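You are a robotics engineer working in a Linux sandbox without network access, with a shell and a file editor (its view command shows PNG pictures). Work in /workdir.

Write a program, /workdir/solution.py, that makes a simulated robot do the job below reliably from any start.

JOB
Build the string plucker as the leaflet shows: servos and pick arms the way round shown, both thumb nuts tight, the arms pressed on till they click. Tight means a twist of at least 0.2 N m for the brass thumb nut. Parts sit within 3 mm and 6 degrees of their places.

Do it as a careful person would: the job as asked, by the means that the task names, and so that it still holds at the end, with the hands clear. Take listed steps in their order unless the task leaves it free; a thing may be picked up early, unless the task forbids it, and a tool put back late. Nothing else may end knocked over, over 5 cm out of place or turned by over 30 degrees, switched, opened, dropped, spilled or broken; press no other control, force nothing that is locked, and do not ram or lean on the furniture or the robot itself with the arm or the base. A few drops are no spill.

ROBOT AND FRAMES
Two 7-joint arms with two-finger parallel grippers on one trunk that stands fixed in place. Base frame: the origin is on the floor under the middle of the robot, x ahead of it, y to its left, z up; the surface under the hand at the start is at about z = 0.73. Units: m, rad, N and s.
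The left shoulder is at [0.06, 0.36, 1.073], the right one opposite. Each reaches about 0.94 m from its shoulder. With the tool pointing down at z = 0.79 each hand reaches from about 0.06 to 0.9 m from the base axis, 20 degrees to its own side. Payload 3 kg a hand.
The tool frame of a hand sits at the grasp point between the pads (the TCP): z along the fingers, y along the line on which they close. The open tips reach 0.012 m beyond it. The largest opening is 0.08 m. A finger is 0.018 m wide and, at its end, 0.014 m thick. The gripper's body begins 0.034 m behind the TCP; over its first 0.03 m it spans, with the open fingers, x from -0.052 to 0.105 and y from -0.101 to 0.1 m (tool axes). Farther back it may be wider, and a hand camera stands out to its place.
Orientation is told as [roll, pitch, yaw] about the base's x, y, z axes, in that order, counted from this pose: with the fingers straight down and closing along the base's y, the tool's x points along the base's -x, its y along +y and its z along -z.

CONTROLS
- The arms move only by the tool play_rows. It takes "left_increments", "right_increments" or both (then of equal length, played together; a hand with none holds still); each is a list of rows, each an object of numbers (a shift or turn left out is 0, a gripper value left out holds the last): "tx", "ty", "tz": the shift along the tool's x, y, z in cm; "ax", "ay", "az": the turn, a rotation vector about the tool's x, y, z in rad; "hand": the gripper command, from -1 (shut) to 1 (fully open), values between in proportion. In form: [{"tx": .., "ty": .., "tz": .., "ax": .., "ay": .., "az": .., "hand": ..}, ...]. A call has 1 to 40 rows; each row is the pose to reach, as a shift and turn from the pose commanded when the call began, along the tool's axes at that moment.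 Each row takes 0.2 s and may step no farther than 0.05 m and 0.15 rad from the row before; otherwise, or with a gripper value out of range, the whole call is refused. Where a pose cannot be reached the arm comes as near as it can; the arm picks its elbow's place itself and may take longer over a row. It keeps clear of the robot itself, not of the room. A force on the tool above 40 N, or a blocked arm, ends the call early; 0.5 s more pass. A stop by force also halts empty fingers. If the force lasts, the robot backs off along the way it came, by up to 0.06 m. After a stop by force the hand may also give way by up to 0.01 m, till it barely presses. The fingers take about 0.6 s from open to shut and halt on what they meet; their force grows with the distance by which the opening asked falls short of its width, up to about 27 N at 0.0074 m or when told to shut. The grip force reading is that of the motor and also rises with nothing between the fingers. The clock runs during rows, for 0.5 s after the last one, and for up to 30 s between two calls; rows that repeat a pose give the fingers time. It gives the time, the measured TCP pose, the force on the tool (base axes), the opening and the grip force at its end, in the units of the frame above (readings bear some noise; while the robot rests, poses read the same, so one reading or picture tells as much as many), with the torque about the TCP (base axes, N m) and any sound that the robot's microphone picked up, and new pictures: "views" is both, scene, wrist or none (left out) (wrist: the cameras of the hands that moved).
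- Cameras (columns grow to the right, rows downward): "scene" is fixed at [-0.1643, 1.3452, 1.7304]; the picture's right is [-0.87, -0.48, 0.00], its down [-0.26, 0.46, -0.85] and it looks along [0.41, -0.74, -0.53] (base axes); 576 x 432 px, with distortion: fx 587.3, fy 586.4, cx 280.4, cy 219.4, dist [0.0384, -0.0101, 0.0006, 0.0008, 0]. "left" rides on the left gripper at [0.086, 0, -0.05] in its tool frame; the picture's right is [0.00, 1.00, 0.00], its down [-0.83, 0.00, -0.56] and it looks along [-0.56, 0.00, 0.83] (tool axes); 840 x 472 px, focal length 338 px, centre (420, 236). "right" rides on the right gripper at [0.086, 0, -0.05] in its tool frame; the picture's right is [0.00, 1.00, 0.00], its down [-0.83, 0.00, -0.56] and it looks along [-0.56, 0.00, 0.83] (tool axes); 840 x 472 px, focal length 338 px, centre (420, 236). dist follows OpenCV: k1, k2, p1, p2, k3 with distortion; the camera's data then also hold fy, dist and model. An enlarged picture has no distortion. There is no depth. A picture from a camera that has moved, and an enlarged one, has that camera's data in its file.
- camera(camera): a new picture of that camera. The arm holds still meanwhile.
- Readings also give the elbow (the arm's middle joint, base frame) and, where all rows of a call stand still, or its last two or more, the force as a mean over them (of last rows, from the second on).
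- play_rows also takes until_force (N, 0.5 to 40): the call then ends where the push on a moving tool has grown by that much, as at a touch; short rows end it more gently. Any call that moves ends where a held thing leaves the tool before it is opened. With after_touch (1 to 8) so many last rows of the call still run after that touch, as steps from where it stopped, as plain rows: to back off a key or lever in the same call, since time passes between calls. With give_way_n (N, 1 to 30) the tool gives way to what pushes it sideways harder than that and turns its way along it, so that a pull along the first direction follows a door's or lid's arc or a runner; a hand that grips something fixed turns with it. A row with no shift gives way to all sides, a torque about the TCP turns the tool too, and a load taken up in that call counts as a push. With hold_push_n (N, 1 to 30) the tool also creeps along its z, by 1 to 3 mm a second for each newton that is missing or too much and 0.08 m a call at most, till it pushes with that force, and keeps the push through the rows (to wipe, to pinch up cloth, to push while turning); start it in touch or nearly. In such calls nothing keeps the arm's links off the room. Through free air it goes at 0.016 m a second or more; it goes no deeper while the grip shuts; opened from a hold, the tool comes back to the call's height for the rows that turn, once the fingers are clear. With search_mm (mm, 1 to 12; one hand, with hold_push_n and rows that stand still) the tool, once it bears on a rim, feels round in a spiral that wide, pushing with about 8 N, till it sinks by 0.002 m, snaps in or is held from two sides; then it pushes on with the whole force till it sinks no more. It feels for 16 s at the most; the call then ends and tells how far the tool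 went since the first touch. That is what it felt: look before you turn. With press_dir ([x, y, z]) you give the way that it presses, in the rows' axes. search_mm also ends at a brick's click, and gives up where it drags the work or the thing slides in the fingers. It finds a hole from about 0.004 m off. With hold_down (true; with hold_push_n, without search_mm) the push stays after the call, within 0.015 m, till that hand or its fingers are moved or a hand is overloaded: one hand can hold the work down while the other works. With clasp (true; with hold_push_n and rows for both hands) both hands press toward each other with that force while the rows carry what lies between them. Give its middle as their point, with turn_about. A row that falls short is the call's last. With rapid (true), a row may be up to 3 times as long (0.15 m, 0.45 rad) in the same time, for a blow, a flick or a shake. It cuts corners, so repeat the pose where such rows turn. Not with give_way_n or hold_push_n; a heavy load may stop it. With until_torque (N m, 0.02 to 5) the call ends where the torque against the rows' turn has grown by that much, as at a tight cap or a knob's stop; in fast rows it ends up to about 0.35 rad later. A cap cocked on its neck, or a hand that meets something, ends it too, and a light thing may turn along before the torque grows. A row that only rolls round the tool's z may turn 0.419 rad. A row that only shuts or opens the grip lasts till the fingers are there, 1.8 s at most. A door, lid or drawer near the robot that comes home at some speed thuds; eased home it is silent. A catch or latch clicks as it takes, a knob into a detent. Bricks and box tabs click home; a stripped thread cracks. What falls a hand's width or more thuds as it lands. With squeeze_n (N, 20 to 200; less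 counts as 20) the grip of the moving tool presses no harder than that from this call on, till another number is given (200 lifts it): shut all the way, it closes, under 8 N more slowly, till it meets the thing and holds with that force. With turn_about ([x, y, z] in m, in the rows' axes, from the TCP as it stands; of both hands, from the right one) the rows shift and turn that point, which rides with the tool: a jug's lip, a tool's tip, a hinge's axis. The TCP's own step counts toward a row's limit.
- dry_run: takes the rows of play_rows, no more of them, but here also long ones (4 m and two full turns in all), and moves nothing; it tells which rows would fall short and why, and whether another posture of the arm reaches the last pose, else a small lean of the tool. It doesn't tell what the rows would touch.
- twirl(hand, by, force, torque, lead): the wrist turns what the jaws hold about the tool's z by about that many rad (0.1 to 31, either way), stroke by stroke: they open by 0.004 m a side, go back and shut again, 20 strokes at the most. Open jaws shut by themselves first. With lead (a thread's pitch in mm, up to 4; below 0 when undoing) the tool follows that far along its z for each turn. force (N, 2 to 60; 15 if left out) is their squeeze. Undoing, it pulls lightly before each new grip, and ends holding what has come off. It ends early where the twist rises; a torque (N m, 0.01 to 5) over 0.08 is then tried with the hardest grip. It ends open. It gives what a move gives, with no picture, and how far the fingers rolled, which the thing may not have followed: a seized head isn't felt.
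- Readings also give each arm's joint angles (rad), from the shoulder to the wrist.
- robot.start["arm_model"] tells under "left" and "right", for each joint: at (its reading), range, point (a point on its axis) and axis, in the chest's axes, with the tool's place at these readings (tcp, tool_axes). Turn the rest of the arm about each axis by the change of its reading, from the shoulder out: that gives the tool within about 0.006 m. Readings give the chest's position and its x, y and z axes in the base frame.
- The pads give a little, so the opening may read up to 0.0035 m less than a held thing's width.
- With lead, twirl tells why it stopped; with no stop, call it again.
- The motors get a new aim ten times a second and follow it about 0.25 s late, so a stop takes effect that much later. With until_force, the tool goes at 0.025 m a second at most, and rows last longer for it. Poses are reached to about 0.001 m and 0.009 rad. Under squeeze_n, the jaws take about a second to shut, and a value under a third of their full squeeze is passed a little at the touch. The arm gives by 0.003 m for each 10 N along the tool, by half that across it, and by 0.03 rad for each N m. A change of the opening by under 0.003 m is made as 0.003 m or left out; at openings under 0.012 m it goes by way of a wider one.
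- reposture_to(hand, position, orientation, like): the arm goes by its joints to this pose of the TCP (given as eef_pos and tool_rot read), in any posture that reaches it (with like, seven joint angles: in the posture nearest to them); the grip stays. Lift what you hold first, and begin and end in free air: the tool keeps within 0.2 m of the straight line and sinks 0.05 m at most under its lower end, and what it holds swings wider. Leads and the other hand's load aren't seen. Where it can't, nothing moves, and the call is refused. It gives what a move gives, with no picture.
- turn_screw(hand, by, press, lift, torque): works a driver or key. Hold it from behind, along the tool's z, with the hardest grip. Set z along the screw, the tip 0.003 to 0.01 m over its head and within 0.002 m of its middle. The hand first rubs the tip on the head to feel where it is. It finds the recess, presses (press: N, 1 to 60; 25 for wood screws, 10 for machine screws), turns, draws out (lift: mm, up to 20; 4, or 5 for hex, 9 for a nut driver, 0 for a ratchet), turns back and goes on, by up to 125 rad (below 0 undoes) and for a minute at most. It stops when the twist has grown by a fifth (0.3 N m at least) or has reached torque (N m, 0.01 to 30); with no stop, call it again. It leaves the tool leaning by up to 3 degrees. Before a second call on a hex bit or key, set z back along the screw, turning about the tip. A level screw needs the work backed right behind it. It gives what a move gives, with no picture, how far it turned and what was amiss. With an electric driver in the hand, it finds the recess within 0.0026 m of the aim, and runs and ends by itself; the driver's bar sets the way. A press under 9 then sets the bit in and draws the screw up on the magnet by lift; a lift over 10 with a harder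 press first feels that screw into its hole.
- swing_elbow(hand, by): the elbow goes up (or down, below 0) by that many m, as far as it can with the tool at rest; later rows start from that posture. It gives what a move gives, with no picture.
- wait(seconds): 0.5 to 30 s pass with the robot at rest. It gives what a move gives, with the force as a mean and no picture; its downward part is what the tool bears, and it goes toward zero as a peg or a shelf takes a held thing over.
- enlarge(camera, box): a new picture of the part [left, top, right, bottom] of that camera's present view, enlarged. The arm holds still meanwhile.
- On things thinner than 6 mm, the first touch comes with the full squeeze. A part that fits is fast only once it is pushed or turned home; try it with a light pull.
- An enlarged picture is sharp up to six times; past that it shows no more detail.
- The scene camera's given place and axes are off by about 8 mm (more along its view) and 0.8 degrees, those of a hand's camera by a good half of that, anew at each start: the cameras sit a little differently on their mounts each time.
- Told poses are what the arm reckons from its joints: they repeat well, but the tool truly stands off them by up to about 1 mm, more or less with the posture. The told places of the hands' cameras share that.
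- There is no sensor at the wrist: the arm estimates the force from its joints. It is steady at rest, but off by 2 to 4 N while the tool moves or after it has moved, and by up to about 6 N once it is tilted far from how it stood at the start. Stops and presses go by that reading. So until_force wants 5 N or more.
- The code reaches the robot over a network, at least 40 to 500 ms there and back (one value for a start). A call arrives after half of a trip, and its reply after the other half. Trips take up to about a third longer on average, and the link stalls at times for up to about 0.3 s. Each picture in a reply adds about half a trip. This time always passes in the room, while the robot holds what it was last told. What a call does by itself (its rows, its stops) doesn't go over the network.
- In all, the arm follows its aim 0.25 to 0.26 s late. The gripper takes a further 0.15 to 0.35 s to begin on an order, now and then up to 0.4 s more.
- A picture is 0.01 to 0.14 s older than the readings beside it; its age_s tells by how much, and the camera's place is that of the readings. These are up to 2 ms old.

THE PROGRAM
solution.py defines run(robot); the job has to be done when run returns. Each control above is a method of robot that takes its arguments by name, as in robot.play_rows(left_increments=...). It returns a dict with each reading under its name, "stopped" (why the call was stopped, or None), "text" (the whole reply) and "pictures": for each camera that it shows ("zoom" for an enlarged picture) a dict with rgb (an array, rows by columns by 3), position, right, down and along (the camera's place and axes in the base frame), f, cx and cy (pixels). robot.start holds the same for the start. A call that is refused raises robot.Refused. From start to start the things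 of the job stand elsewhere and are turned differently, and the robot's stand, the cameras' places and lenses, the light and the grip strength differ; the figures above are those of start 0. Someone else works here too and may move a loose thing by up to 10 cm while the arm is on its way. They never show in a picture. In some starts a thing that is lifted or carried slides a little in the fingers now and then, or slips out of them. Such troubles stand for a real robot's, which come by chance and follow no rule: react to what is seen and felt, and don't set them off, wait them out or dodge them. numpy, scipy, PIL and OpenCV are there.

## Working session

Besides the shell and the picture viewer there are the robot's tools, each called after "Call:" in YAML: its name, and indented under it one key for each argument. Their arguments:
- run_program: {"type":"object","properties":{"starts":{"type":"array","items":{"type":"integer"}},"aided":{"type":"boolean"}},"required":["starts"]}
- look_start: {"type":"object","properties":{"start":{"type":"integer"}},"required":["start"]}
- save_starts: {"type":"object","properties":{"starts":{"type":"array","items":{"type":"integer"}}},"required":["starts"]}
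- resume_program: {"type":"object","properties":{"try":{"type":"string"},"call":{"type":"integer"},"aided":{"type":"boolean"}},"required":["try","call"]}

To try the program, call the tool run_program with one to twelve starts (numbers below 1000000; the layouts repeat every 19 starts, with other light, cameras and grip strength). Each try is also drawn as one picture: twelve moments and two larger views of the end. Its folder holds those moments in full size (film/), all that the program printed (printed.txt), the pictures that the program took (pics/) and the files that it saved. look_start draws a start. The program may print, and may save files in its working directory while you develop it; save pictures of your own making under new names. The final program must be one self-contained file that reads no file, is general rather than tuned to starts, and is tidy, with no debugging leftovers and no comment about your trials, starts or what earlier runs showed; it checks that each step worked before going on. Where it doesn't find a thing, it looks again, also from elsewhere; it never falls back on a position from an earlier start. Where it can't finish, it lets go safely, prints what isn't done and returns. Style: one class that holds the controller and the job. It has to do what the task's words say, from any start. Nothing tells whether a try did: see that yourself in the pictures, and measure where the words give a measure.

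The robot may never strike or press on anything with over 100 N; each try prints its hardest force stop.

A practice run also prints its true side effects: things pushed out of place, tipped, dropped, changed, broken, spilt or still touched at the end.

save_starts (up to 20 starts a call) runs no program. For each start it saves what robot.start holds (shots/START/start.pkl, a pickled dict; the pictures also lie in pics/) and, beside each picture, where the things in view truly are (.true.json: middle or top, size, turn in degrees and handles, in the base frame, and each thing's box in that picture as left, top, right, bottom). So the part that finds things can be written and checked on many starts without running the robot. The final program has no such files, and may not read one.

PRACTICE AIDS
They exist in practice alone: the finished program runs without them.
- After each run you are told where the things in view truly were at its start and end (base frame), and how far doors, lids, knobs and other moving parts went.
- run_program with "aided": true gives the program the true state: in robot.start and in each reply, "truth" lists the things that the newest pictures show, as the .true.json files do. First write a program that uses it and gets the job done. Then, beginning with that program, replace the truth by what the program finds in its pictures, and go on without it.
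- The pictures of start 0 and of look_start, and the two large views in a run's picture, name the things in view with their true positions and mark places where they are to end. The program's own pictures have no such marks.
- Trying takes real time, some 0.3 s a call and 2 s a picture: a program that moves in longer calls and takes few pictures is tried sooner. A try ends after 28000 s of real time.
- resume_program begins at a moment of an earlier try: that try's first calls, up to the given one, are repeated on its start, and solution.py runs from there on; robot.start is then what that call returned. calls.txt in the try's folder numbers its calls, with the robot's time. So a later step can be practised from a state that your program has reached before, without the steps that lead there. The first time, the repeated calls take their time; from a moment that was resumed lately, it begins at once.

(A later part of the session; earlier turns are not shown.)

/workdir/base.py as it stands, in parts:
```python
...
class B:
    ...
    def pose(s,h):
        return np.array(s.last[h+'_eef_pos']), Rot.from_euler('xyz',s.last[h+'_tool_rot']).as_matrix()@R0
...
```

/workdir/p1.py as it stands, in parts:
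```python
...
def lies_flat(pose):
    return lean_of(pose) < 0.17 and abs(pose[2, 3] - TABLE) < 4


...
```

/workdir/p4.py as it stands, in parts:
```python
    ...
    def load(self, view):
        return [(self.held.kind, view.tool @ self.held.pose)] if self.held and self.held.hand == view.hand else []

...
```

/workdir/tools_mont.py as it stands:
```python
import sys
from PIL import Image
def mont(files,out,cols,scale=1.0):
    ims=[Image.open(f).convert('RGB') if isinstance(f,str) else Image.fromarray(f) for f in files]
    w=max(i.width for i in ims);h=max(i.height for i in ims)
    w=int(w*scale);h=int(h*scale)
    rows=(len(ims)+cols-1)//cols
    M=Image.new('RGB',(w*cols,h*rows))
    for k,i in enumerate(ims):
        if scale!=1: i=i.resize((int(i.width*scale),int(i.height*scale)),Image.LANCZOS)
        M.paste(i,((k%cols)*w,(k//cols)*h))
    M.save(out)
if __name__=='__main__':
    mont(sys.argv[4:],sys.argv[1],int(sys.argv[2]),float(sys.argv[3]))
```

```bash
cd /workdir && cat p5.py
```

```text
    # ------------------------------------------------------------ planning

    def effort(self, hand, grasp, pose, cloud, gap):
        """What speaks against holding a part at this pose so, with the jaws wider by gap; infinite if impossible."""
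        tool = pose @ grasp.pose
        cost = strain(hand, tool)
        if cost == np.inf:
            return cost
        boxes = hand_boxes(min(grasp.width + gap, 80))
        room = min(clearance(tool, boxes[:6], cloud), clearance(tool, boxes[6:], cloud) - 2,
                   lowest(tool, boxes[6:]) - TABLE - 3)
        cost += grasp.cost + 1.5 * sum(plan.hand == hand and plan.grasp is grasp for plan in self.failed)
        return cost + 6 / (room + 1) if room > 0.8 and lowest(tool, boxes) > TABLE - 1 else np.inf

    def seat_efforts(self, kind, seat, cloud):
        """For each hand and grasp that can mount a part there: (effort, the seat as it is to be turned)."""
        efforts = {}
        for hand, (index, grasp) in product(HANDS, enumerate(GRASPS[kind])):
            if grasp.drop is not None and abs(grasp.tilt) <= {"nut": 0, "plate": 0.8}.get(kind, 0.4):
                seats = [seat @ heading for heading in headings(6 if kind == "nut" else 1)]
                options = [(self.effort(hand, grasp, self.frame @ shift(z=grasp.drop) @ turned, cloud, 3), turned)
                           for turned in seats]
                efforts[hand, index] = min(options, key=lambda option: option[0])
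        return {key: option for key, option in efforts.items() if option[0] < np.inf}

    def pick_efforts(self, kind, pose, cloud, keys=None):
        keys = product(HANDS, range(len(GRASPS[kind]))) if keys is None else keys
        efforts = {(hand, index): self.effort(hand, GRASPS[kind][index], pose, cloud, 11) for hand, index in keys}
        return {key: effort for key, effort in efforts.items() if effort < np.inf}

    def free_spots(self, kind, cloud, near):
        """Places on the bare table with room for such a part and the fingers, the handiest first."""
        grid = np.array(list(product(np.arange(400.0, 800, 20), np.arange(-320.0, 321, 20))))
        room = KDTree(cloud[:, :2]).query(grid)[0] - (150 if kind == "plate" else 40)
        costs = norm(grid - near[:2], axis=1) - 6 * np.minimum(room, 30)
        spots = []
        for index in np.argsort(costs):
            if room[index] > 0 and all(norm(grid[index] - spot) > 70 for spot in spots):
                spots.append(grid[index])
        return spots[:8]

    def plan(self, parts, seat):
        """The easiest way to get one of the parts to its seat: straight there, or else by way of a free spot."""
        kind, plans = parts[0].kind, []
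        for by_spot in (False, True):
            for part in parts:
                cloud = self.obstacles(part)
                seats, picks = self.seat_efforts(kind, seat, cloud), self.pick_efforts(kind, part.pose, cloud)
                if by_spot:
                    ways = self.ways_by_spot(part, picks, seats, cloud, carry(self.frame, seat[:3, 3]))
                else:
                    ways = [(picks[key] + seats[key][0], key, seats[key][1], None) for key in picks if key in seats]
                plans += [SimpleNamespace(cost=cost + 5 * part.misses, part=part, hand=hand, grasp=GRASPS[kind][index],
                                          seat=turned, spot=spot) for cost, (hand, index), turned, spot in ways]
                if by_spot and ways:
                    break
            if any(plan.cost < 9 for plan in plans):
                break
        return min(plans, key=lambda plan: plan.cost, default=None)

    def ways_by_spot(self, part, picks, seats, cloud, goal):
        ways = []
        for place in self.free_spots(part.kind, cloud, np.array([560, (part.pose[1, 3] + goal[1]) / 4])):
            for heading in headings(1 if part.kind == "nut" else 8):
                spot = shift(*place, TABLE) @ heading @ shift(-MODELS[part.kind].middle[0])
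                onward = [effort + seats[key][0]
                          for key, effort in self.pick_efforts(part.kind, spot, cloud, seats).items()]
                if onward:
                    drops = self.pick_efforts(part.kind, spot, cloud, sorted(picks, key=picks.get)[:8])
                    ways += [(4 + max(picks[key] + effort, min(onward)) + effort / 10, key, None, spot)
                             for key, effort in drops.items()]
            if any(way[0] < 8 for way in ways):
                break
        return ways

    def plan_righting(self, part):
        """A way to take the part from however it lies and to set it on a free spot, as upright as can be."""
        cloud, model, ways = self.obstacles(part), MODELS[part.kind], []
        for hand, grasp in product(HANDS, pinches(part.kind, part.pose)):
            effort = self.effort(hand, grasp, part.pose, cloud, 8)
            if effort < np.inf and lowest(part.pose @ grasp.pose, hand_boxes(grasp.width + 8)) > TABLE + 0.5:
                for tilt, drop in product(STEEP_TILTS, (0, 4, 8, 12)):
                    pose = tool_pose(0, 0, 0, 0, tilt) @ inv(grasp.pose)
                    pose = shift(z=TABLE + drop - carry(pose, model.cloud)[:, 2].min()) @ pose
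                    if lowest(pose @ grasp.pose, hand_boxes(grasp.width)) > TABLE + 1:
                        ways.append((20 * lean_of(pose) + effort + drop / 4 + abs(tilt), hand, grasp, pose))
        places = self.free_spots(part.kind, cloud, np.array([560, part.pose[1, 3] / 2]))[:3]
        for (cost, hand, grasp, pose), place in product(sorted(ways, key=itemgetter(0)), places):
            spots = []
            for spot in (shift(*place) @ heading @ pose for heading in headings(8)):
                tool = spot @ grasp.pose
                from_other_side = min(strain(hand, tool @ turn(y=-1.2 * np.sign(tool[2, 0]))), 2)
                spots.append((-self.effort(hand, grasp, spot, cloud, 11) - from_other_side, spot))
            ease, spot = best(spots)
            if ease > -np.inf:
                return SimpleNamespace(cost=cost, part=part, hand=hand, grasp=grasp, seat=None, spot=spot)
        return None

    # ------------------------------------------------------------ handling

    def candidates(self, kind):
        """The parts of this kind that are most surely there; any that do not lie flat are dealt with first."""
        parts = [part for part in self.loose if part.kind == kind]
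        parts = sorted(parts, key=lambda part: 0.1 * part.misses - part.score)[:self.wanted(kind)]
        parts = [part for part in parts if part.score > min(0.65, parts[0].score - 0.01)]
        return [part for part in parts if not lies_flat(part.pose)] or parts

    def choose(self, kind, seat):
        """A plan for the next part of this kind; short of one, it looks again, from close by and all over the table."""
        for viewpoints in ([], *self.VIEWPOINTS, None):
            parts = self.candidates(kind)
            plan = parts and (self.plan(parts, seat) or self.plan_righting(parts[0]))
            if plan and (plan.part.score > 0.6 or viewpoints is None):
                return plan
            for view in self.survey(viewpoints or []):
                self.note_parts(view)
            for place in [part.pose[:3, 3] for part in self.candidates(kind)[:1]]:
                for view in self.look_around(nearer_hand(place), place):
                    self.note_parts(view)
        raise RuntimeError(f"no {kind} part is within reach")

    def pick(self, plan):
        """Looks at the part from close by and picks it up; False if things are no longer as planned."""
        hand, part, grasp = plan.hand, plan.part, plan.grasp
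        planned, gap = part.pose, 10 if lies_flat(part.pose) else 7
        opening = grasp.width + gap
        self.current = plan
        self.travel(hand, shift(z=40) @ planned @ grasp.pose, opening)
        if not self.confirm(self.look(hand), part):
            return False
        moved = to_vector(inv(planned) @ part.pose)
        if (norm(moved[:3]) > 12 or norm(moved[3:]) > 0.3
                or self.effort(hand, grasp, part.pose, self.obstacles(part), gap - 1) == np.inf):
            return False
        target = part.pose @ grasp.pose
        self.move(hand, shift(z=24) @ target)
        self.settle(hand, shift(z=24) @ target, 1.0)
        if not any(self.move(hand, target, until_force=8) for _ in range(2)):
            raise RuntimeError(f"the fingers did not get down to the {part.kind} part")
        self.settle(hand, target, 0.7, tries=2)
        self.grip(hand, 0)
        if not -3.5 < self.opening(hand) - grasp.width < 1.5:
            part.misses += 1
            self.grip(hand, opening + 4)
            raise RuntimeError(f"the fingers did not get hold of the {part.kind} part")
        pose = inv(self.tool(hand)) @ part.pose
        centred = shift(y=-(pose @ grasp.pose)[1, 3]) @ pose
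        self.held = SimpleNamespace(hand=hand, kind=part.kind, pose=centred, grasp=grasp)
        self.forget(part)
        self.rise(hand, 20)
        self.check_hold()
        return True

    def rise(self, hand, height):
        self.move(hand, shift(z=height) @ self.tool(hand), 12.0)

    def check_hold(self):
        if self.opening(self.held.hand) < self.held.grasp.width - 5:
            raise RuntimeError(f"the {self.held.kind} part slipped")

    def release(self, gap):
        """Opens the jaws by gap; the part counts as loose until it is found to sit right."""
        held, self.held = self.held, None
        self.loose.append(new_part(held.kind, self.tool(held.hand) @ held.pose))
        self.grip(held.hand, held.grasp.width + gap)
        return self.loose[-1]

    def lose(self, part):
        self.forget(part)
        self.lost = np.r_[carry(part.pose, MODELS[part.kind].middle)[:2], TABLE + 20]

    def put_down(self, spot):
        hand = self.held.hand
        self.travel(hand, shift(z=45) @ spot @ inv(self.held.pose))
        self.check_hold()
        view = self.look(hand)
        known = self.track_load(view)
        self.note_parts(view)
        self.move(hand, shift(z=-3 if lean_of(spot) < 0.01 else 0) @ spot @ inv(self.held.pose), until_force=7)
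        part = self.release(14)
        if not known or not lies_flat(part.pose):
            self.lose(part)
        self.rise(hand, 35)

    def has_room(self, seat):
        """Whether the held part sits as it was taken, or else leaves the hand room to mount it all the same."""
        held = self.held
        grasp = SimpleNamespace(pose=inv(held.pose), width=held.grasp.width, cost=0)
        pose = self.frame @ shift(z=held.grasp.drop + 1) @ seat
        return (norm(to_vector(held.pose @ held.grasp.pose) * [1, 1, 1, 25, 25, 25]) < 4
                or self.effort(held.hand, grasp, pose, self.obstacles(), 0) < np.inf)

    def line_up(self, seat):
        """Brings the held part just over its seat, going by pictures that show both."""
        hand, kind = self.held.hand, self.held.kind

        def over(height):
            return self.frame @ shift(z=ENTRY[kind] + height) @ seat @ inv(self.held.pose)

        def take_in(view):
            self.check_hold()
            if not self.track_load(view) or not self.has_room(seat):
                raise RuntimeError(f"the {kind} part does not sit in the fingers as it should")
            if not self.track_assembly(view):
                self.relocate_frame(view)
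                raise RuntimeError("the frame has moved")

        self.travel(hand, over(14 if kind in ("plate", "nut") else 30))
        view = self.look(hand)
        take_in(view)
        self.move(hand, over(5), 8.0)
        take_in(self.look(hand) if kind == "plate"
                else self.look_closer(view, carry(self.frame @ seat, ENTRY[kind] * UP), 1.8))
        self.move(hand, over(3))
        self.settle(hand, over(1.5), 0.3, 140 if kind == "plate" else 20, 4)

    def height_over(self, seat):
        return (inv(self.frame @ seat) @ self.tool(self.held.hand) @ self.held.pose)[2, 3]

    def lower(self, hand, depth, force):
        """Goes straight down until that force is felt, by depth at most."""
        return self.move(hand, shift(z=-depth) @ self.tool(hand), 3.0, until_force=force)

    def insert(self, seat):
        """Lowers the held part until it is well on its way in; it feels for the way if it catches."""
        hand, kind = self.held.hand, self.held.kind
        engaged = max(ENGAGED[kind], self.held.grasp.drop + 1)
        self.check_hold()
        for _ in range(2):
            if self.height_over(seat) > engaged:
                self.lower(hand, self.height_over(seat) + 5, 7)
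                self.check_hold()
        if self.height_over(seat) > engaged:
            self.play(hand, [{}] * 4, hold_push_n=10, search_mm=2, press_dir=(-self.tool(hand)[2, :3]).tolist())
        if not -3 < self.height_over(seat) < GUIDED[kind]:
            raise RuntimeError(f"the {kind} part did not go in")
```

```bash
cd /workdir && cat p6.py; echo ------; cat dev.py; echo ------; cat faults.py; echo -----; cat off.py; echo ----; cat t11.py; cat ed.py
```

```text
    # ------------------------------------------------------------ the job

    def misfit(self, part, seat):
        """How far the part is from its seat, whether it is on its way in, and whether it sits right."""
        pose = inv(self.frame @ seat) @ part.pose
        side, height, lean = norm(pose[:2, 3]), pose[2, 3], lean_of(pose)
        yaw = 0.0 if part.kind == "nut" else abs(yaw_of(pose))
        engaged = side < 3.5 and height < ENTRY[part.kind] + 2 and lean < 0.2 and yaw < 0.2
        sits = (side < 2.5 and height < (2.8 if part.kind in ARMS else 1.8)
                and yaw < 0.09 and lean < (0.015 if part.kind == "plate" else 0.09))
        return SimpleNamespace(height=height, yaw=yaw, engaged=engaged, sits=sits)

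    def inspect(self, part, seat):
        """Looks at a part that was let go over its seat and gives its misfit."""
        kind, before = part.kind, self.frame
        view = self.look_down(carry(self.frame, seat[:3, 3]))
        seats = [seat @ shift(z=height) for height in (0, 3, 6, 10.5, 14)]
        stayed = self.track_assembly(view, [[(kind, raised)] for raised in seats[:4 if kind == "plate" else 1]])
        spread = [0.3, 0.3, 3, 0.03, 0.03, 1e-4] if kind == "nut" else [0.7, 0.7, 3, 0.03, 0.03, 0.1]
        guesses = [self.frame @ raised @ turn(z=spin) for raised, spin in product(seats, SPINS.get(kind, [0]))]
        part.score, part.pose = best(fit_bodies([view], [(kind, guess)], self.assembly(self.frame), guess, spread, 3)
                                     for guess in guesses)
        if not stayed and kind != "plate":
            self.relocate_frame(view)
            part.pose = self.frame @ inv(before) @ part.pose
            raise RuntimeError("the frame has moved")
        if not (stayed and part.score > SURE[kind] or self.examine(part)):
            self.lose(part)
        if self.lost is not None or not self.misfit(part, seat).engaged:
            raise RuntimeError(f"the {kind} part is not on its seat")
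        return self.misfit(part, seat)

    def press(self, point, force):
        """Presses on a point with the shut fingertips, and tells whether a click was heard."""
        cloud, ways = self.obstacles(), []
        for hand, yaw, tilt in product(HANDS, np.arange(4) * np.pi / 2, (0, 0.2, -0.2)):
            tool = self.frame @ tool_pose(*point + 8 * UP, yaw, tilt) @ shift(5.7 * np.sign(tilt), 0, -9)
            ease = 3 * min(clearance(tool, hand_boxes(0), cloud), 3) - strain(hand, tool) - 25 * abs(tilt)
            ways.append((ease + (3 + tool[:3, 0] @ self.tool(hand)[:3, 0]) * (hand == self.hand), hand, tool))
        _, hand, target = best(ways)
        self.travel(hand, shift(z=14) @ target)
        self.grip(hand, 0)
        self.settle(hand, target, 0.8)
        self.play(hand, [{}] * 12, hold_push_n=force, press_dir=(-target[2, :3]).tolist())
        clicked = any(sound in str(self.reply.get("heard")) for sound in ("snap", "click"))
        self.settle(hand, shift(z=20) @ target, 3)
        return clicked

    def fasten_flat(self, part, seat):
        """Works a servo or the plate down where it has not dropped home by itself."""
        for point in [(-33, 0, 12.8), (33, 0, 12.8)] if part.kind == "plate" else [(-8, 0, 30)]:
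            if self.inspect(part, seat).sits:
                return True
            self.press(carry(inv(self.frame) @ part.pose, np.array(point)), 12)
        return self.inspect(part, seat).sits

    def fasten_arm(self, part, seat):
        if self.inspect(part, seat).yaw > 0.07:
            return False
        clicked = any(self.press(carry(seat, 14 * UP), force) for force in (27, 30))
        if not self.inspect(part, seat).sits:
            if not clicked:
                return False
            self.flaws.append(f"one {part.kind} arm sits askew")
        if not clicked:
            self.flaws.append(f"one {part.kind} arm was not heard to click")
        return True

    def free_sweep(self, hand, place, most):
        """The yaws between which the open hand can turn at this place, clockwise and by most rad at most."""
        cloud, boxes = self.obstacles(), hand_boxes(34)
        cloud = cloud[(norm((cloud - place)[:, :2], axis=1) > 16) & (cloud[:, 2] > place[2] - 12)]
        _, yaw, twist = lean_and_yaw(hand, tool_pose(*place))
        twists = np.arange(-2.4, 2.41, 0.1)
        tools = [tool_pose(*place, yaw - twist + other) for other in twists]
        free = [clearance(tool, boxes[:6], cloud) > 2.5 and clearance(tool, boxes[6:], cloud) > 6 for tool in tools]
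        spans = [(twists[last], twists[first]) for first, last in combinations(range(len(free)), 2)
                 if all(free[first:last + 1]) and twists[last] - twists[first] < most + 0.01]
        if not spans:
            raise RuntimeError("there is no room to turn the nut")
        return yaw - twist + np.array(max(spans, key=lambda span: span[0] - span[1] - abs(sum(span)) / 20))

    def stroke(self, hand, start, end):
        """Grips the nut, turns it and lets go; gives the twist, which is what the wrist's reading drops by then."""
        self.settle(hand, start, 0.9, tries=2)
        self.grip(hand, 0)
        if not 22 < self.opening(hand) < 27:
            raise RuntimeError("the fingers missed the nut")
        if not self.follow(hand, between(hand, self.tool(hand), end) + [end]):
            raise RuntimeError("the hand was held up at the nut")
        loaded = self.reply[f"{hand}_wrist_torque"][2]
        self.grip(hand, 34)
        return loaded - self.reply[f"{hand}_wrist_torque"][2]

    def run_down(self, hand, seat, height):
        """Spins the nut down from that height, with the fingertips above the servos."""
        def place(lift):
            return carry(self.frame @ seat, (18 + max(lift, 4)) * UP)

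        first, last = self.free_sweep(hand, place(0), 3.0)
        self.go(hand, tool_pose(*place(height), first), 34)
        for lift in np.arange(height, -0.7, (last - first) / (2 * np.pi) * PITCH):
            self.stroke(hand, tool_pose(*place(lift), first), tool_pose(*place(lift - 1.5), last))

    def feel_top(self, hand, above):
        """The tool's height when its shut fingertips touch what is just under that pose."""
        self.go(hand, above)
        self.grip(hand, 0)
        for depth in (12, 6):
            self.lower(hand, depth, 6)
        height = self.tool(hand)[2, 3]
        self.settle(hand, above, 0.8)
        return height

    def tighten(self, hand, seat):
        """Turns the nut on in short strokes with a deep grip; gives the twist that three of them have reached."""
        place = carry(self.frame @ seat, 13.3 * UP)
        first, last = self.free_sweep(hand, place, 1.1)
        place[2] = self.feel_top(hand, tool_pose(*place + 20 * UP, first)) - 13
        self.grip(hand, 34)
        twists, step = [0.0] * 3, min(0.3, (first - last) / 1.5)
        for yaw in first - step * np.arange(90) % (first - last - step):
            twists.append(self.stroke(hand, tool_pose(*place, yaw), tool_pose(*place, yaw - step)))
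            if sorted(twists)[-3] > 1.1 * TIGHT:
                break
        return sorted(twists)[-3]

    def fasten_nut(self, part, seat):
        for _ in range(4):
            height = self.inspect(part, seat).height
            if height < 1.5:
                break
            self.run_down(self.hand, seat, min(height, THREAD))
        else:
            raise RuntimeError("the nut does not run down")
        twist = self.tighten(self.hand, seat)
        if twist < TIGHT:
            self.flaws.append(f"a thumb nut took a twist of only {twist:.2f} N m")
        return True

    def mount_part(self, kind, seat):
        """One go at getting a part of this kind onto its seat, from wherever the last go left off."""
        if self.lost is not None:
            place, self.lost = self.lost, None
            self.locate(kind, place)
        part = next((part for part in self.loose
                     if part.kind == kind and not part.misses and self.misfit(part, seat).engaged), None)
        if part is None:
            if not self.held and not self.pick(self.choose(kind, seat)):
                return
            plan = self.current
            if plan.spot is not None or sum(other is plan for other in self.failed) > 1:
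                self.put_down(plan.part.pose if plan.spot is None else plan.spot)
                return
            self.line_up(plan.seat)
            self.insert(plan.seat)
            part = self.release({"servo": 8, "plate": 6, "nut": 8}.get(kind, 4))
        fasten = self.fasten_arm if kind in ARMS else self.fasten_nut if kind == "nut" else self.fasten_flat
        if not fasten(part, seat):
            part.misses, part.examined = 1, True
            raise RuntimeError(f"the {kind} part does not sit right")
        self.forget(part)
        self.built.append((kind, seat))
        self.failed.clear()

    def recover(self):
        """Gets the hand clear after a setback and notes where a part was lost."""
        hand, held = self.hand, self.held
        self.grip(hand, 0 if held else self.opening(hand) + 6)
        if held and self.opening(hand) < 3:
            self.held = None
            self.lose(new_part(held.kind, self.tool(hand) @ held.pose))
        elif self.current:
            self.failed.append(self.current)
        self.rise(hand, max(0, TABLE + 100 - self.tool(hand)[2, 3]))

    def attempt(self, step, *arguments):
        try:
            step(*arguments)
        except (RuntimeError, ValueError, cv2.error, self.robot.Refused) as setback:
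            print(f"Setback: {setback}.")
            with suppress(self.robot.Refused):
                self.recover()

    def build(self):
        for _ in range(2):
            if not self.loose:
                self.attempt(self.get_bearings)
        goes = 0
        while self.frame is not None and len(self.built) < len(SEATS) and goes < 20:
            count = len(self.built)
            self.attempt(self.mount_part, *SEATS[count])
            goes = goes + 1 if len(self.built) == count else 0
        if self.held:
            self.attempt(self.put_down, self.current.part.pose)
        for hand in sorted(HANDS, key=lambda hand: hand != self.hand):
            self.attempt(self.go, hand, self.home[hand])
        missing = [f"{self.wanted(kind)} x {kind} not mounted" for kind in KEY_COLOURS if self.wanted(kind)]
        print(f"Not done: {'; '.join(missing + self.flaws)}." if missing or self.flaws else "The plucker is built.")


def run(robot):
    Plucker(robot).build()
------

# ---- development wrapper
import pickle as _pk, time as _time, traceback as _tb
np.set_printoptions(precision=2, suppress=True, linewidth=620)
_log = None
def log(*a):
    global _log
    if _log is None: _log = open('log.txt', 'a')
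    print(*[round(float(x), 2) if isinstance(x, (float, np.floating)) else x for x in a], file=_log, flush=True)
def vec(T): return to_vector(T) * [1, 1, 1, 57.3, 57.3, 57.3]
class _Rec:
    def __init__(s, r): s.r = r; s.start = r.start; s.Refused = r.Refused; s.n = 0
    def __getattr__(s, name):
        def f(**kw):
            out = getattr(s.r, name)(**kw); s.n += 1
            extra = {k: v for k, v in out.items() if not k.startswith(('left_', 'right_', 'chest', 'pic', 'text', 'time', 'stopped', 'truth')) and 'joints allow' not in k and 'stops so far' not in k}
            extra.pop(next((k for k in extra if 'times;' in k), 0), 0)
            if (out.get('stopped') and 'as much as was asked' not in out['stopped']) or extra: log('   #%d' % s.n, name, str(out.get('stopped'))[:110], extra)
            return out
        return f
def _state(s):
    d = {k: x for k, x in vars(s).items() if k not in ('robot', 'reply', 'play')}
    return d
_mv = Plucker.make_view
def _make_view(s, hand, pic):
    v = _mv(s, hand, pic); v.n = s.robot.n
    d = {k: x for k, x in vars(v).items() if k not in ('image', 'maps')}
    d['jpg'] = cv2.imencode('.png', np.asarray(pic['rgb']))[1]
    d['state'] = _state(s)
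    d['reply'] = {k: x for k, x in s.reply.items() if k != 'pictures'}
    _pk.dump(d, open('v%03d.pkl' % v.n, 'wb'))
    return v
Plucker.make_view = _make_view

_scores = []
_fb = fit_bodies
def fit_bodies(*a):
    r = _fb(*a); _scores.append(round(float(r[0]), 2)); return r
def _hook(name, after):
    f = getattr(Plucker, name)
    def g(s, *a, **k):
        del _scores[:]; before = SimpleNamespace(frame=s.frame, held=s.held and s.held.pose, t=_time.process_time())
        try: r = f(s, *a, **k)
        except RuntimeError as e: log('!! #%d' % s.robot.n, name, e, 'op', s.opening(s.hand)); raise
        except (ValueError, cv2.error, s.robot.Refused) as e: log('!!', _tb.format_exc()[-600:]); raise
        after(s, before, r, *a); return r
    setattr(Plucker, name, g)
def _p(p): return '%s(%d,%d,%d)%.2f' % (p.kind[0], *vec(p.pose)[[0, 1, 5]], p.score)
_hook('get_bearings', lambda s, b, r: log('bearings cpu', _time.process_time() - b.t, vec(s.frame), s.leaflet is not None and vec(s.leaflet), [vec(m @ inv(CAMERA)) for m in s.mount.values()], *map(_p, s.loose)))
_hook('track_assembly', lambda s, b, r, *a: log('  #%d frame' % s.robot.n, _scores[:2] + [max(_scores)], vec(inv(b.frame) @ s.frame)))
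_hook('track_load', lambda s, b, r, v: log('  #%d load' % s.robot.n, _scores, vec(s.held.pose @ s.held.grasp.pose), 'op', s.opening(s.held.hand)))
_hook('choose', lambda s, b, r, k, seat: log('#%d t=%d' % (s.robot.n, s.reply['time_s']), len(s.built), _p(r.part), r.hand, 'cost', r.cost, 'w', r.grasp.width, 'tilt', getattr(r.grasp, 'tilt', None), r.spot is not None and vec(r.spot), 'cpu', _time.process_time()))
_hook('pick', lambda s, b, r, p: log('  #%d pick' % s.robot.n, r, _p(p.part), 'z', p.part.pose[2, 3], r and vec(s.held.pose @ s.held.grasp.pose)))
_hook('insert', lambda s, b, r, seat: log('  #%d inserted' % s.robot.n, s.height_over(seat)))
_hook('inspect', lambda s, b, r, *a: log('  #%d inspect' % s.robot.n, [round(float(a[0].score), 2)], vec(inv(s.frame @ a[1]) @ a[0].pose), r.sits))
_hook('relocate_frame', lambda s, b, r, *a: log('  #%d relocated' % s.robot.n, vec(s.frame)))
_hook('examine', lambda s, b, r, p: log('  #%d examine' % s.robot.n, r, _p(p), 'z', p.pose[2, 3] - TABLE, 'up', p.pose[2, :3], 'cpu', _time.process_time() - b.t))
_hook('press', lambda s, b, r, *a: log('  #%d press' % s.robot.n, a[-1], s.hand, 'lean %.2f' % lean_of(s.tool(s.hand) @ DOWN), r))
_hook('mount_part', lambda s, b, r, *a: 0)
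_tw = []
_hook('stroke', lambda s, b, r, *a: _tw.append(r))
_hook('run_down', lambda s, b, r, *a: (log('   run', np.array(_tw)), _tw.clear()))
_hook('tighten', lambda s, b, r, *a: (log('   twists', np.array(_tw)), _tw.clear()))
_hook('line_up', lambda s, b, r, seat: log('  #%d lined' % s.robot.n, vec(inv(s.frame @ seat) @ s.tool(s.held.hand) @ s.held.pose)))
def run(robot):
    try: Plucker(_Rec(robot)).build()
    except Exception: log(_tb.format_exc()); print('CRASH')
def short(s):
    return ' | '.join(l for l in s.reply['text'].split('\n') if not any(k in l for k in ('eef_pos','tool_rot','joint angles','elbow','chest','mean force')) and not l.startswith('right_' if getattr(s,'_h','left')=='left' else 'left_'))
def trace(s):
    f = s.play
    def g(hand, rows, **o):
        r = f(hand, rows, **o); T = inv(s.frame) @ s.tool(hand) @ DOWN
        log('     #%d' % s.robot.n, len(rows), T[:3, 3], 'yaw %.2f' % np.arctan2(T[1, 0], T[0, 0]), 'op', s.opening(hand), 'F', np.array(s.reply[hand + '_wrist_force']).round(0), 'T', np.array(s.reply[hand + '_wrist_torque']))
        return r
    s.play = g
_sb = []
_rc = Plucker.recover
def _recover(s):
    _sb.append(len(s.built))
    if _sb.count(len(s.built)) > 4: raise SystemError('too many setbacks')
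    _rc(s)
Plucker.recover = _recover
------

# ---- recovery drills: let go of a part over the assembly, or set an arm on askew
_lu = Plucker.line_up; _drill = {}
def _line_up(s, seat):
    if not _drill:
        rng = _drill['rng'] = np.random.default_rng(int(abs(s.frame[0, 3]) * 1e4) % 100000)
        _drill['todo'] = {int(rng.integers(2, 6)): 'drop', 6: 'drop', int(rng.integers(7, 9)): 'drop', int(rng.integers(9, 11)): 'skew', int(rng.integers(11, 15)): 'drop'}
    rng = _drill['rng']; what = _drill['todo'].pop(len(s.built), None); hand = s.held.hand
    if what == 'drop':
        a = rng.uniform(0, 6.28); d = rng.uniform(0, 35) * np.array([np.cos(a), np.sin(a)])
        s.travel(hand, s.frame @ shift(*d, ENTRY[s.held.kind] + 30) @ seat @ inv(s.held.pose))
        log('!! #%d DRILL drop' % s.robot.n, s.held.kind, d)
        s.grip(hand, s.held.grasp.width + 6); s.grip(hand, 0); s.check_hold()
    if what == 'skew':
        log('!! #%d DRILL skew' % s.robot.n); seat = seat @ turn(z=rng.choice([-1, 1]) * rng.uniform(.1, .25))
    _lu(s, seat)
Plucker.line_up = _line_up
-----
import pickle,json,glob,time,sys,numpy as np
t0=time.time()
exec(''.join(open(f).read() for f in sorted(glob.glob('p[1-9].py'))))
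np.set_printoptions(precision=2,suppress=True,linewidth=200)
from tools_mont import mont
A=np.arcsin(.562); MOUNT=np.eye(4); MOUNT[:3,:3]=np.array([[0,1,0],[-np.cos(A),0,-np.sin(A)],[-np.sin(A),0,np.cos(A)]]).T; MOUNT[:3,3]=86.2,0,-50.4
def mkview(c,op=80,k=np.zeros(6)):
    T=np.eye(4); u,s,vt=np.linalg.svd(np.stack([c['right'],c['down'],c['along']],1)); T[:3,:3]=u@vt; T[:3,3]=np.array(c['position'])*1e3
    im=cv2.GaussianBlur(c['rgb'].astype(np.float32),(0,0),0.7); tool=T@inv(MOUNT)
    w=np.median(((im+3)/(im+3).mean(2,keepdims=True))[::4,::4].reshape(-1,3),0)
    return SimpleNamespace(told=T,pose=T@from_vector(k),focal=c['f'],centre=np.array([c['cx'],c['cy']])-.5,image=im,maps={},white=w,holding=False,tool=tool,
        fingers=[('finger',tool@turn(z=a)@shift(y=op/2)) for a in(0,np.pi)])
def truth(n):
    o=[]
    for t in json.load(open(f'shots/{n%19}/pics/000_scene.true.json'))['things']:
        k={'plucker frame':'frame','clamp plate':'plate','mini servo':'servo','pick arm':'arm','brass thumb nut':'nut'}.get(t['name'])
        if k: o.append((k,shift(t['centre'][0]*1e3,t['centre'][1]*1e3,730)@turn(z=np.radians(t['yaw']))@{'frame':shift(-14,4,25),'plate':shift(-14),'arm':shift(-12)}.get(k,np.eye(4))))
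    return o
def sur(n):
    d=glob.glob(f'runs/00[67]_start{n}')[0]
    return [mkview(pickle.load(open(f'{d}/sur_{nm}.pkl','rb'))) for nm in('left0','left1','right0','right1')]
def draw(v,bodies,g=.7,step=None):
    im=(255*(np.clip(v.image,0,255)/255.)**g).astype(np.uint8).copy()
    for b in bodies:
        P,_=outline(v,[b],step or 5*norm(b[1][:3,3]-v.pose[:3,3])/v.focal,bodies)
        for u in project(v,P[in_picture(v,P)]): cv2.circle(im,tuple(int(x) for x in np.round(u*16)),10,(255,0,255),-1,cv2.LINE_AA,4)
    return im[::-1,::-1]
def ldv(f):
    d=pickle.load(open(f,'rb')); v=SimpleNamespace(**d); v.rgb=cv2.imdecode(v.jpg,1); v.image=cv2.GaussianBlur(v.rgb.astype(np.float32),(0,0),0.7); v.maps={}; return v
def restore(v):
    s=Plucker(SimpleNamespace(start=v.reply)); vars(s).update(pickle.loads(pickle.dumps(v.state))); return s
def vec(T): return to_vector(T)*[1,1,1,57.3,57.3,57.3]
----
from off import *
T=truth(0); s=Plucker(SimpleNamespace(start={})); s.frame=T[0][1]; s.leaflet=shift(835,110,730)
for k,R in [('servo',turn(x=np.pi/2)),('servo',turn(y=2.83)),('servo',turn(y=2.0)),('nut',turn(x=np.pi)),('nut',turn(x=np.pi/2)),('green',turn(x=1.6)@turn(z=-.1)),('green',turn(x=np.pi)@turn(y=.6))]:
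    p=shift(520,-100,0)@turn(z=1)@R; p[2,3]=TABLE-carry(p,MODELS[k].cloud)[:,2].min(); part=new_part(k,p); s.loose=[part]; t1=time.time()
    pl=s.plan_righting(part); tp=p@pl.grasp.pose; tq=pl.spot@pl.grasp.pose
    print(k,'%.0f->%.0f'%(lean_of(p)*57.3,lean_of(pl.spot)*57.3),pl.hand,pl.grasp.width,'cost %.1f'%pl.grasp.cost,'tilts %.0f %.0f'%(np.arcsin(tp[2,0])*57.3,np.arcsin(tq[2,0])*57.3),'drop %.0f'%(carry(pl.spot,MODELS[k].cloud)[:,2].min()-TABLE),tq[:3,3],tq[:3,2],'%.1fs'%(time.time()-t1))
def sub(f,*pairs):
    s=open(f).read()
    for a,b in pairs:
        assert s.count(a)>=1,(f,a)
        s=s.replace(a,b)
    open(f,'w').write(s)
def cut(f,a,b,new):
    s=open(f).read(); i=s.index(a); j=s.index(b,i) if b else len(s)
    open(f,'w').write(s[:i]+new+s[j:])
```

```bash
cd /workdir && ls runs | tail -20; for d in 111 114 115 116 118; do echo $d; ls runs/025_start$d/ | grep '^v' | tr '\n' ' ' | tail -c 400; echo; done; cat sv.py; cat resume.py; cat sb.sh lg.sh st.py
```

```text
023_start84
023_start86
023_start88
023_start91
024_start100
024_start102
024_start103
024_start104
024_start106
024_start108
024_start109
024_start111
024_start112
024_start113
025_start111
025_start114
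025_start115
025_start116
025_start118
025_start120
111
pkl v275.pkl v277.pkl v279.pkl v281.pkl v283.pkl v285.pkl v287.pkl v289.pkl v292.pkl v294.pkl v296.pkl v298.pkl v301.pkl v303.pkl v305.pkl v308.pkl v310.pkl v312.pkl v316.pkl v318.pkl v320.pkl v323.pkl v325.pkl v327.pkl v330.pkl v332.pkl v334.pkl v336.pkl v338.pkl v340.pkl v343.pkl v345.pkl v347.pkl v349.pkl v352.pkl v354.pkl v356.pkl v358.pkl v361.pkl v363.pkl v365.pkl v367.pkl v369.pkl v371.pkl 
114
pkl v799.pkl v802.pkl v804.pkl v806.pkl v809.pkl v811.pkl v813.pkl v815.pkl v818.pkl v820.pkl v822.pkl v824.pkl v826.pkl v828.pkl v830.pkl v833.pkl v835.pkl v837.pkl v841.pkl v843.pkl v845.pkl v847.pkl v849.pkl v851.pkl v854.pkl v856.pkl v858.pkl v861.pkl v863.pkl v865.pkl v868.pkl v870.pkl v872.pkl v874.pkl v877.pkl v879.pkl v881.pkl v883.pkl v885.pkl v887.pkl v889.pkl v891.pkl v893.pkl v895.pkl 
115
pkl v295.pkl v298.pkl v300.pkl v302.pkl v305.pkl v307.pkl v309.pkl v311.pkl v314.pkl v316.pkl v318.pkl v320.pkl v322.pkl v324.pkl v326.pkl v329.pkl v331.pkl v333.pkl v337.pkl v339.pkl v341.pkl v343.pkl v345.pkl v347.pkl v350.pkl v352.pkl v354.pkl v357.pkl v359.pkl v361.pkl v364.pkl v366.pkl v368.pkl v370.pkl v373.pkl v375.pkl v377.pkl v379.pkl v381.pkl v383.pkl v385.pkl v388.pkl v390.pkl v392.pkl 
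116
pkl v902.pkl v905.pkl v907.pkl v909.pkl v912.pkl v914.pkl v916.pkl v918.pkl v921.pkl v923.pkl v925.pkl v927.pkl v929.pkl v931.pkl v933.pkl v936.pkl v938.pkl v940.pkl v944.pkl v946.pkl v948.pkl v950.pkl v952.pkl v954.pkl v957.pkl v959.pkl v961.pkl v964.pkl v966.pkl v968.pkl v971.pkl v973.pkl v975.pkl v977.pkl v980.pkl v982.pkl v984.pkl v986.pkl v988.pkl v990.pkl v992.pkl v995.pkl v997.pkl v999.pkl 
118
pkl v507.pkl v510.pkl v512.pkl v514.pkl v517.pkl v519.pkl v521.pkl v523.pkl v526.pkl v528.pkl v530.pkl v532.pkl v534.pkl v536.pkl v538.pkl v541.pkl v543.pkl v545.pkl v549.pkl v551.pkl v553.pkl v555.pkl v557.pkl v559.pkl v562.pkl v564.pkl v566.pkl v569.pkl v571.pkl v573.pkl v576.pkl v578.pkl v580.pkl v582.pkl v585.pkl v587.pkl v589.pkl v591.pkl v593.pkl v595.pkl v597.pkl v600.pkl v602.pkl v604.pkl 
"""python sv.py RUN n1 n2 ... [-k kinds] [-raw] -> v/a.png"""
from off import *
args=sys.argv[1:]; run=glob.glob('runs/'+args[0])[0]; kinds=None; raw='-raw' in args; scale=1.0
if '-k' in args: kinds=args[args.index('-k')+1].split(',')
if '-s' in args: scale=float(args[args.index('-s')+1])
ims=[]
for a in args[1:]:
    if not a.isdigit(): break
    v=ldv(f'{run}/v{int(a):03d}.pkl'); s=restore(v)
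    im=np.ascontiguousarray(draw(v,[] if raw else [b for b in s.bodies()+s.load(v) if (kinds is None and b[0]!='leaflet' or kinds and b[0] in kinds) and in_picture(v,carry(b[1],MODELS[b[0]].cloud)).any()]))
    cv2.putText(im,a,(5,25),0,.8,(255,255,0),2); ims.append(im)
mont(ims,'v/a.png',1 if len(ims)==1 else 2 if scale>.7 else 3,scale)
"""usage: python resume.py runs/NNN_startX/vNNN.pkl snippet.py  -> solution.py that restores the state and runs go(s)"""
import sys,pickle,base64,subprocess
d=pickle.load(open(sys.argv[1],'rb'))
blob=base64.b64encode(pickle.dumps(d['state'])).decode()
open('_extra.py','w').write(open(sys.argv[2]).read()+f'''
import base64 as _b64
def run(robot):
    r=_Rec(robot); r.n={d['n']}
    s=Plucker(r); vars(s).update(_pk.loads(_b64.b64decode("{blob}")))
    try: go(s)
    except Exception: log(_tb.format_exc()); print('CRASH')
''')
subprocess.run('sh build.sh _extra.py',shell=True)
# sh sb.sh RUN : setbacks with context
for d in runs/$1*; do echo "== $d"; grep -v "swing\|swung\|'heard': 'snap'" $d/log.txt | grep -B${2:-1} -A${3:-1} '^!!\|examine\|pick False\|Error' | grep -v '^--' | sed 's/; the commanded pose[^{[]*//; s/stopped in row/row/' | cut -c1-150; done
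# sh lg.sh RUN FROM TO : log lines of calls FROM..TO
awk -v a=$2 -v b=$3 '{ if (match($0,/#[0-9]+/)) n=substr($0,RSTART+1,RLENGTH-1)+0; if (n>=a && n<=b) print }' runs/$1/log.txt | grep -v "None {'stops so far" | sed 's/; the commanded pose[^{]*//' | cut -c1-${4:-190}
from off import *
import re
R=sorted(glob.glob('runs/'+sys.argv[1]+'*')); L=[l for r in R for l in open(r+'/log.txt')]
def arr(s): return np.array([float(x) for x in re.split('[ ,]+',s.strip()) if x])
def br(l): return [arr(x) for x in re.findall(r'\[([-\d., e]+)\]',l)]
P=lambda n,a: print(n,len(a),np.percentile(a,[0,1,5,50,95,100]) if len(a) else '')
kind=None; D={}
for l in L:
    m=re.match(r'#\d+ t=\d+ \d+ (\w)',l)
    if m: kind={'o':'a','g':'a'}.get(m[1],m[1])
    if l.startswith('!!'): continue
    A=lambda k,v: D.setdefault((k,kind),[]).append(v)
    if ' load ' in l: A('load',br(l)[0].max())
    if ' frame [' in l and kind: A('frame',br(l)[0].max())
    if 'pick True' in l: A('pick',float(re.search(r'\)([\d.]+)',l)[1]))
    if 'inserted' in l: A('ins',float(l.split()[-1]))
    if ' inspect [' in l:
        b=br(l); A('insp',b[0].max()); A('side',norm(b[1][:2])); A('yaw',abs(b[1][5]))
        if 'True' in l and (kind!='a' or 'press' in prev2): A('z',b[1][2]); A('lean',norm(b[1][3:5]))
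    if 'twists' in l: b=br(l); A('ntw',len(b[0]) if b else 45); b and A('tw',b[0].max())
    if ' press ' in l: A('press',l.split()[-1]=='True')
    if 'frame [' not in l: prev2=l
for k in sorted(D): P(k,np.array(D[k],float))
```

```bash
cd /workdir && export OPENBLAS_NUM_THREADS=1 && cp -r bak2 bak2_keep 2>/dev/null; mkdir -p bak3 && cp p?.py dev.py bak3/ && cat > t19.py <<'E'
from off import *
cases=[]
for run in sorted(glob.glob('runs/02[2345]_*')):
    seen=[]
    for f in sorted(glob.glob(run+'/v*.pkl'),key=lambda f:int(f.split('/v')[1][:-4])):
        d=pickle.load(open(f,'rb')); st=d['state']
        for i,p in enumerate(st['loose']):
            if getattr(p,'examined',0) and not lies_flat(p.pose) and all(norm(p.pose[:3,3]-q[:3,3])>4 for q in seen):
                seen.append(p.pose); cases.append((f,st,d['reply'],i))
                print(len(cases)-1,f,p.kind,'%.2f'%p.score,'in frame',(inv(st['frame'])@p.pose)[:3,3],'up',p.pose[2,:3],len(st['built']))
pickle.dump(cases,open('cases.pkl','wb'))
E
python t19.py
```

```text
0 runs/023_start77/v557.pkl orange 0.91 in frame [-250.37  180.59  -17.61] up [-0.09 -1.    0.  ] 13
1 runs/023_start77/v589.pkl orange 0.95 in frame [-175.36  105.32  -17.47] up [-0.09  1.    0.01] 13
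2 runs/023_start80/v052.pkl servo 0.84 in frame [-65.12  74.29 -15.62] up [-0. -1. -0.] 0
3 runs/023_start84/v136.pkl servo 0.82 in frame [-123.73   53.68   -8.75] up [-0.    1.   -0.01] 4
4 runs/023_start84/v162.pkl servo 0.83 in frame [-166.16 -111.78  -17.23] up [-0.    1.   -0.01] 4
5 runs/023_start88/v171.pkl servo 0.85 in frame [ -48.46 -192.7   -16.93] up [ 0.    1.   -0.01] 5
6 runs/023_start88/v173.pkl servo 0.86 in frame [ -50.24 -193.13  -20.89] up [-0.01  1.    0.05] 5
7 runs/024_start102/v154.pkl servo 0.85 in frame [ 23.24 125.07 -16.62] up [ 0. -1. -0.] 5
8 runs/024_start109/v197.pkl nut 0.82 in frame [-118.33  170.12  -23.38] up [ 0.44 -0.31  0.84] 7
9 runs/024_start109/v234.pkl nut 0.82 in frame [-168.67  152.18   -9.56] up [ 0.02 -0.05 -1.  ] 7
10 runs/024_start109/v260.pkl nut 0.86 in frame [ -53.38 -140.43  -11.59] up [-0.66 -0.75  0.02] 7
11 runs/025_start111/v138.pkl servo 0.79 in frame [ 53.62 -80.04 -12.59] up [ 0.02  0.99 -0.15] 4
12 runs/025_start114/v093.pkl servo 0.76 in frame [59.75 26.11 -5.12] up [-0.45 -0.    0.89] 2
13 runs/025_start114/v204.pkl plate 0.88 in frame [-17.83  52.83  -2.35] up [-0.01 -0.55  0.84] 6
14 runs/025_start114/v597.pkl green 0.88 in frame [ 7.76 15.18 17.9 ] up [-0.   -0.01  1.  ] 10
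15 runs/025_start114/v665.pkl green 0.83 in frame [51.55  3.46 12.61] up [-0.08 -0.85  0.52] 11
16 runs/025_start115/v158.pkl servo 0.74 in frame [  5.92 -17.11   1.73] up [ 0.29 -0.71  0.64] 4
17 runs/025_start115/v160.pkl servo 0.67 in frame [ 10.71 -21.07  -1.25] up [ 0.34 -0.73  0.6 ] 4
18 runs/025_start116/v139.pkl servo 0.83 in frame [20.26 -5.58  6.66] up [ 0.  1. -0.] 4
19 runs/025_start116/v214.pkl plate 0.90 in frame [-13.73  11.74  22.07] up [-0.  0.  1.] 6
20 runs/025_start116/v261.pkl nut 0.72 in frame [-76.63  31.67   0.76] up [0.07 0.02 1.  ] 7
21 runs/025_start116/v290.pkl nut 0.79 in frame [-115.91 -114.06  -11.46] up [ 0.    0.04 -1.  ] 7
22 runs/025_start116/v315.pkl nut 0.76 in frame [-175.14  -91.92  -11.37] up [ 0.03  0.01 -1.  ] 7
23 runs/025_start116/v343.pkl nut 0.72 in frame [-176.72  -99.85  -11.12] up [-0.03  0.05 -1.  ] 7
24 runs/025_start116/v768.pkl orange 0.90 in frame [-82.11  -5.54  11.96] up [-0.06  0.66  0.75] 12
25 runs/025_start118/v141.pkl servo 0.81 in frame [  2.91 -28.56  -0.19] up [-0.  0.  1.] 4
26 runs/025_start118/v205.pkl plate 0.90 in frame [27.61 -4.37 22.23] up [ 0. -0.  1.] 6
27 runs/025_start118/v373.pkl nut 0.81 in frame [131.59 -61.25  -8.1 ] up [ 0.14  0.6  -0.79] 8
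28 runs/025_start120/v196.pkl plate 0.85 in frame [-20.62   0.85  23.96] up [-0. -0.  1.] 6
29 runs/025_start120/v369.pkl nut 0.88 in frame [109.35 -10.6    7.16] up [ 0.   -0.01  1.  ] 8
30 runs/025_start120/v528.pkl green 0.97 in frame [-58.88   5.58  19.49] up [ 0. -0.  1.] 9
31 runs/025_start120/v704.pkl orange 0.95 in frame [ 59.59 -26.86  14.88] up [-0.09  1.   -0.01] 14
```

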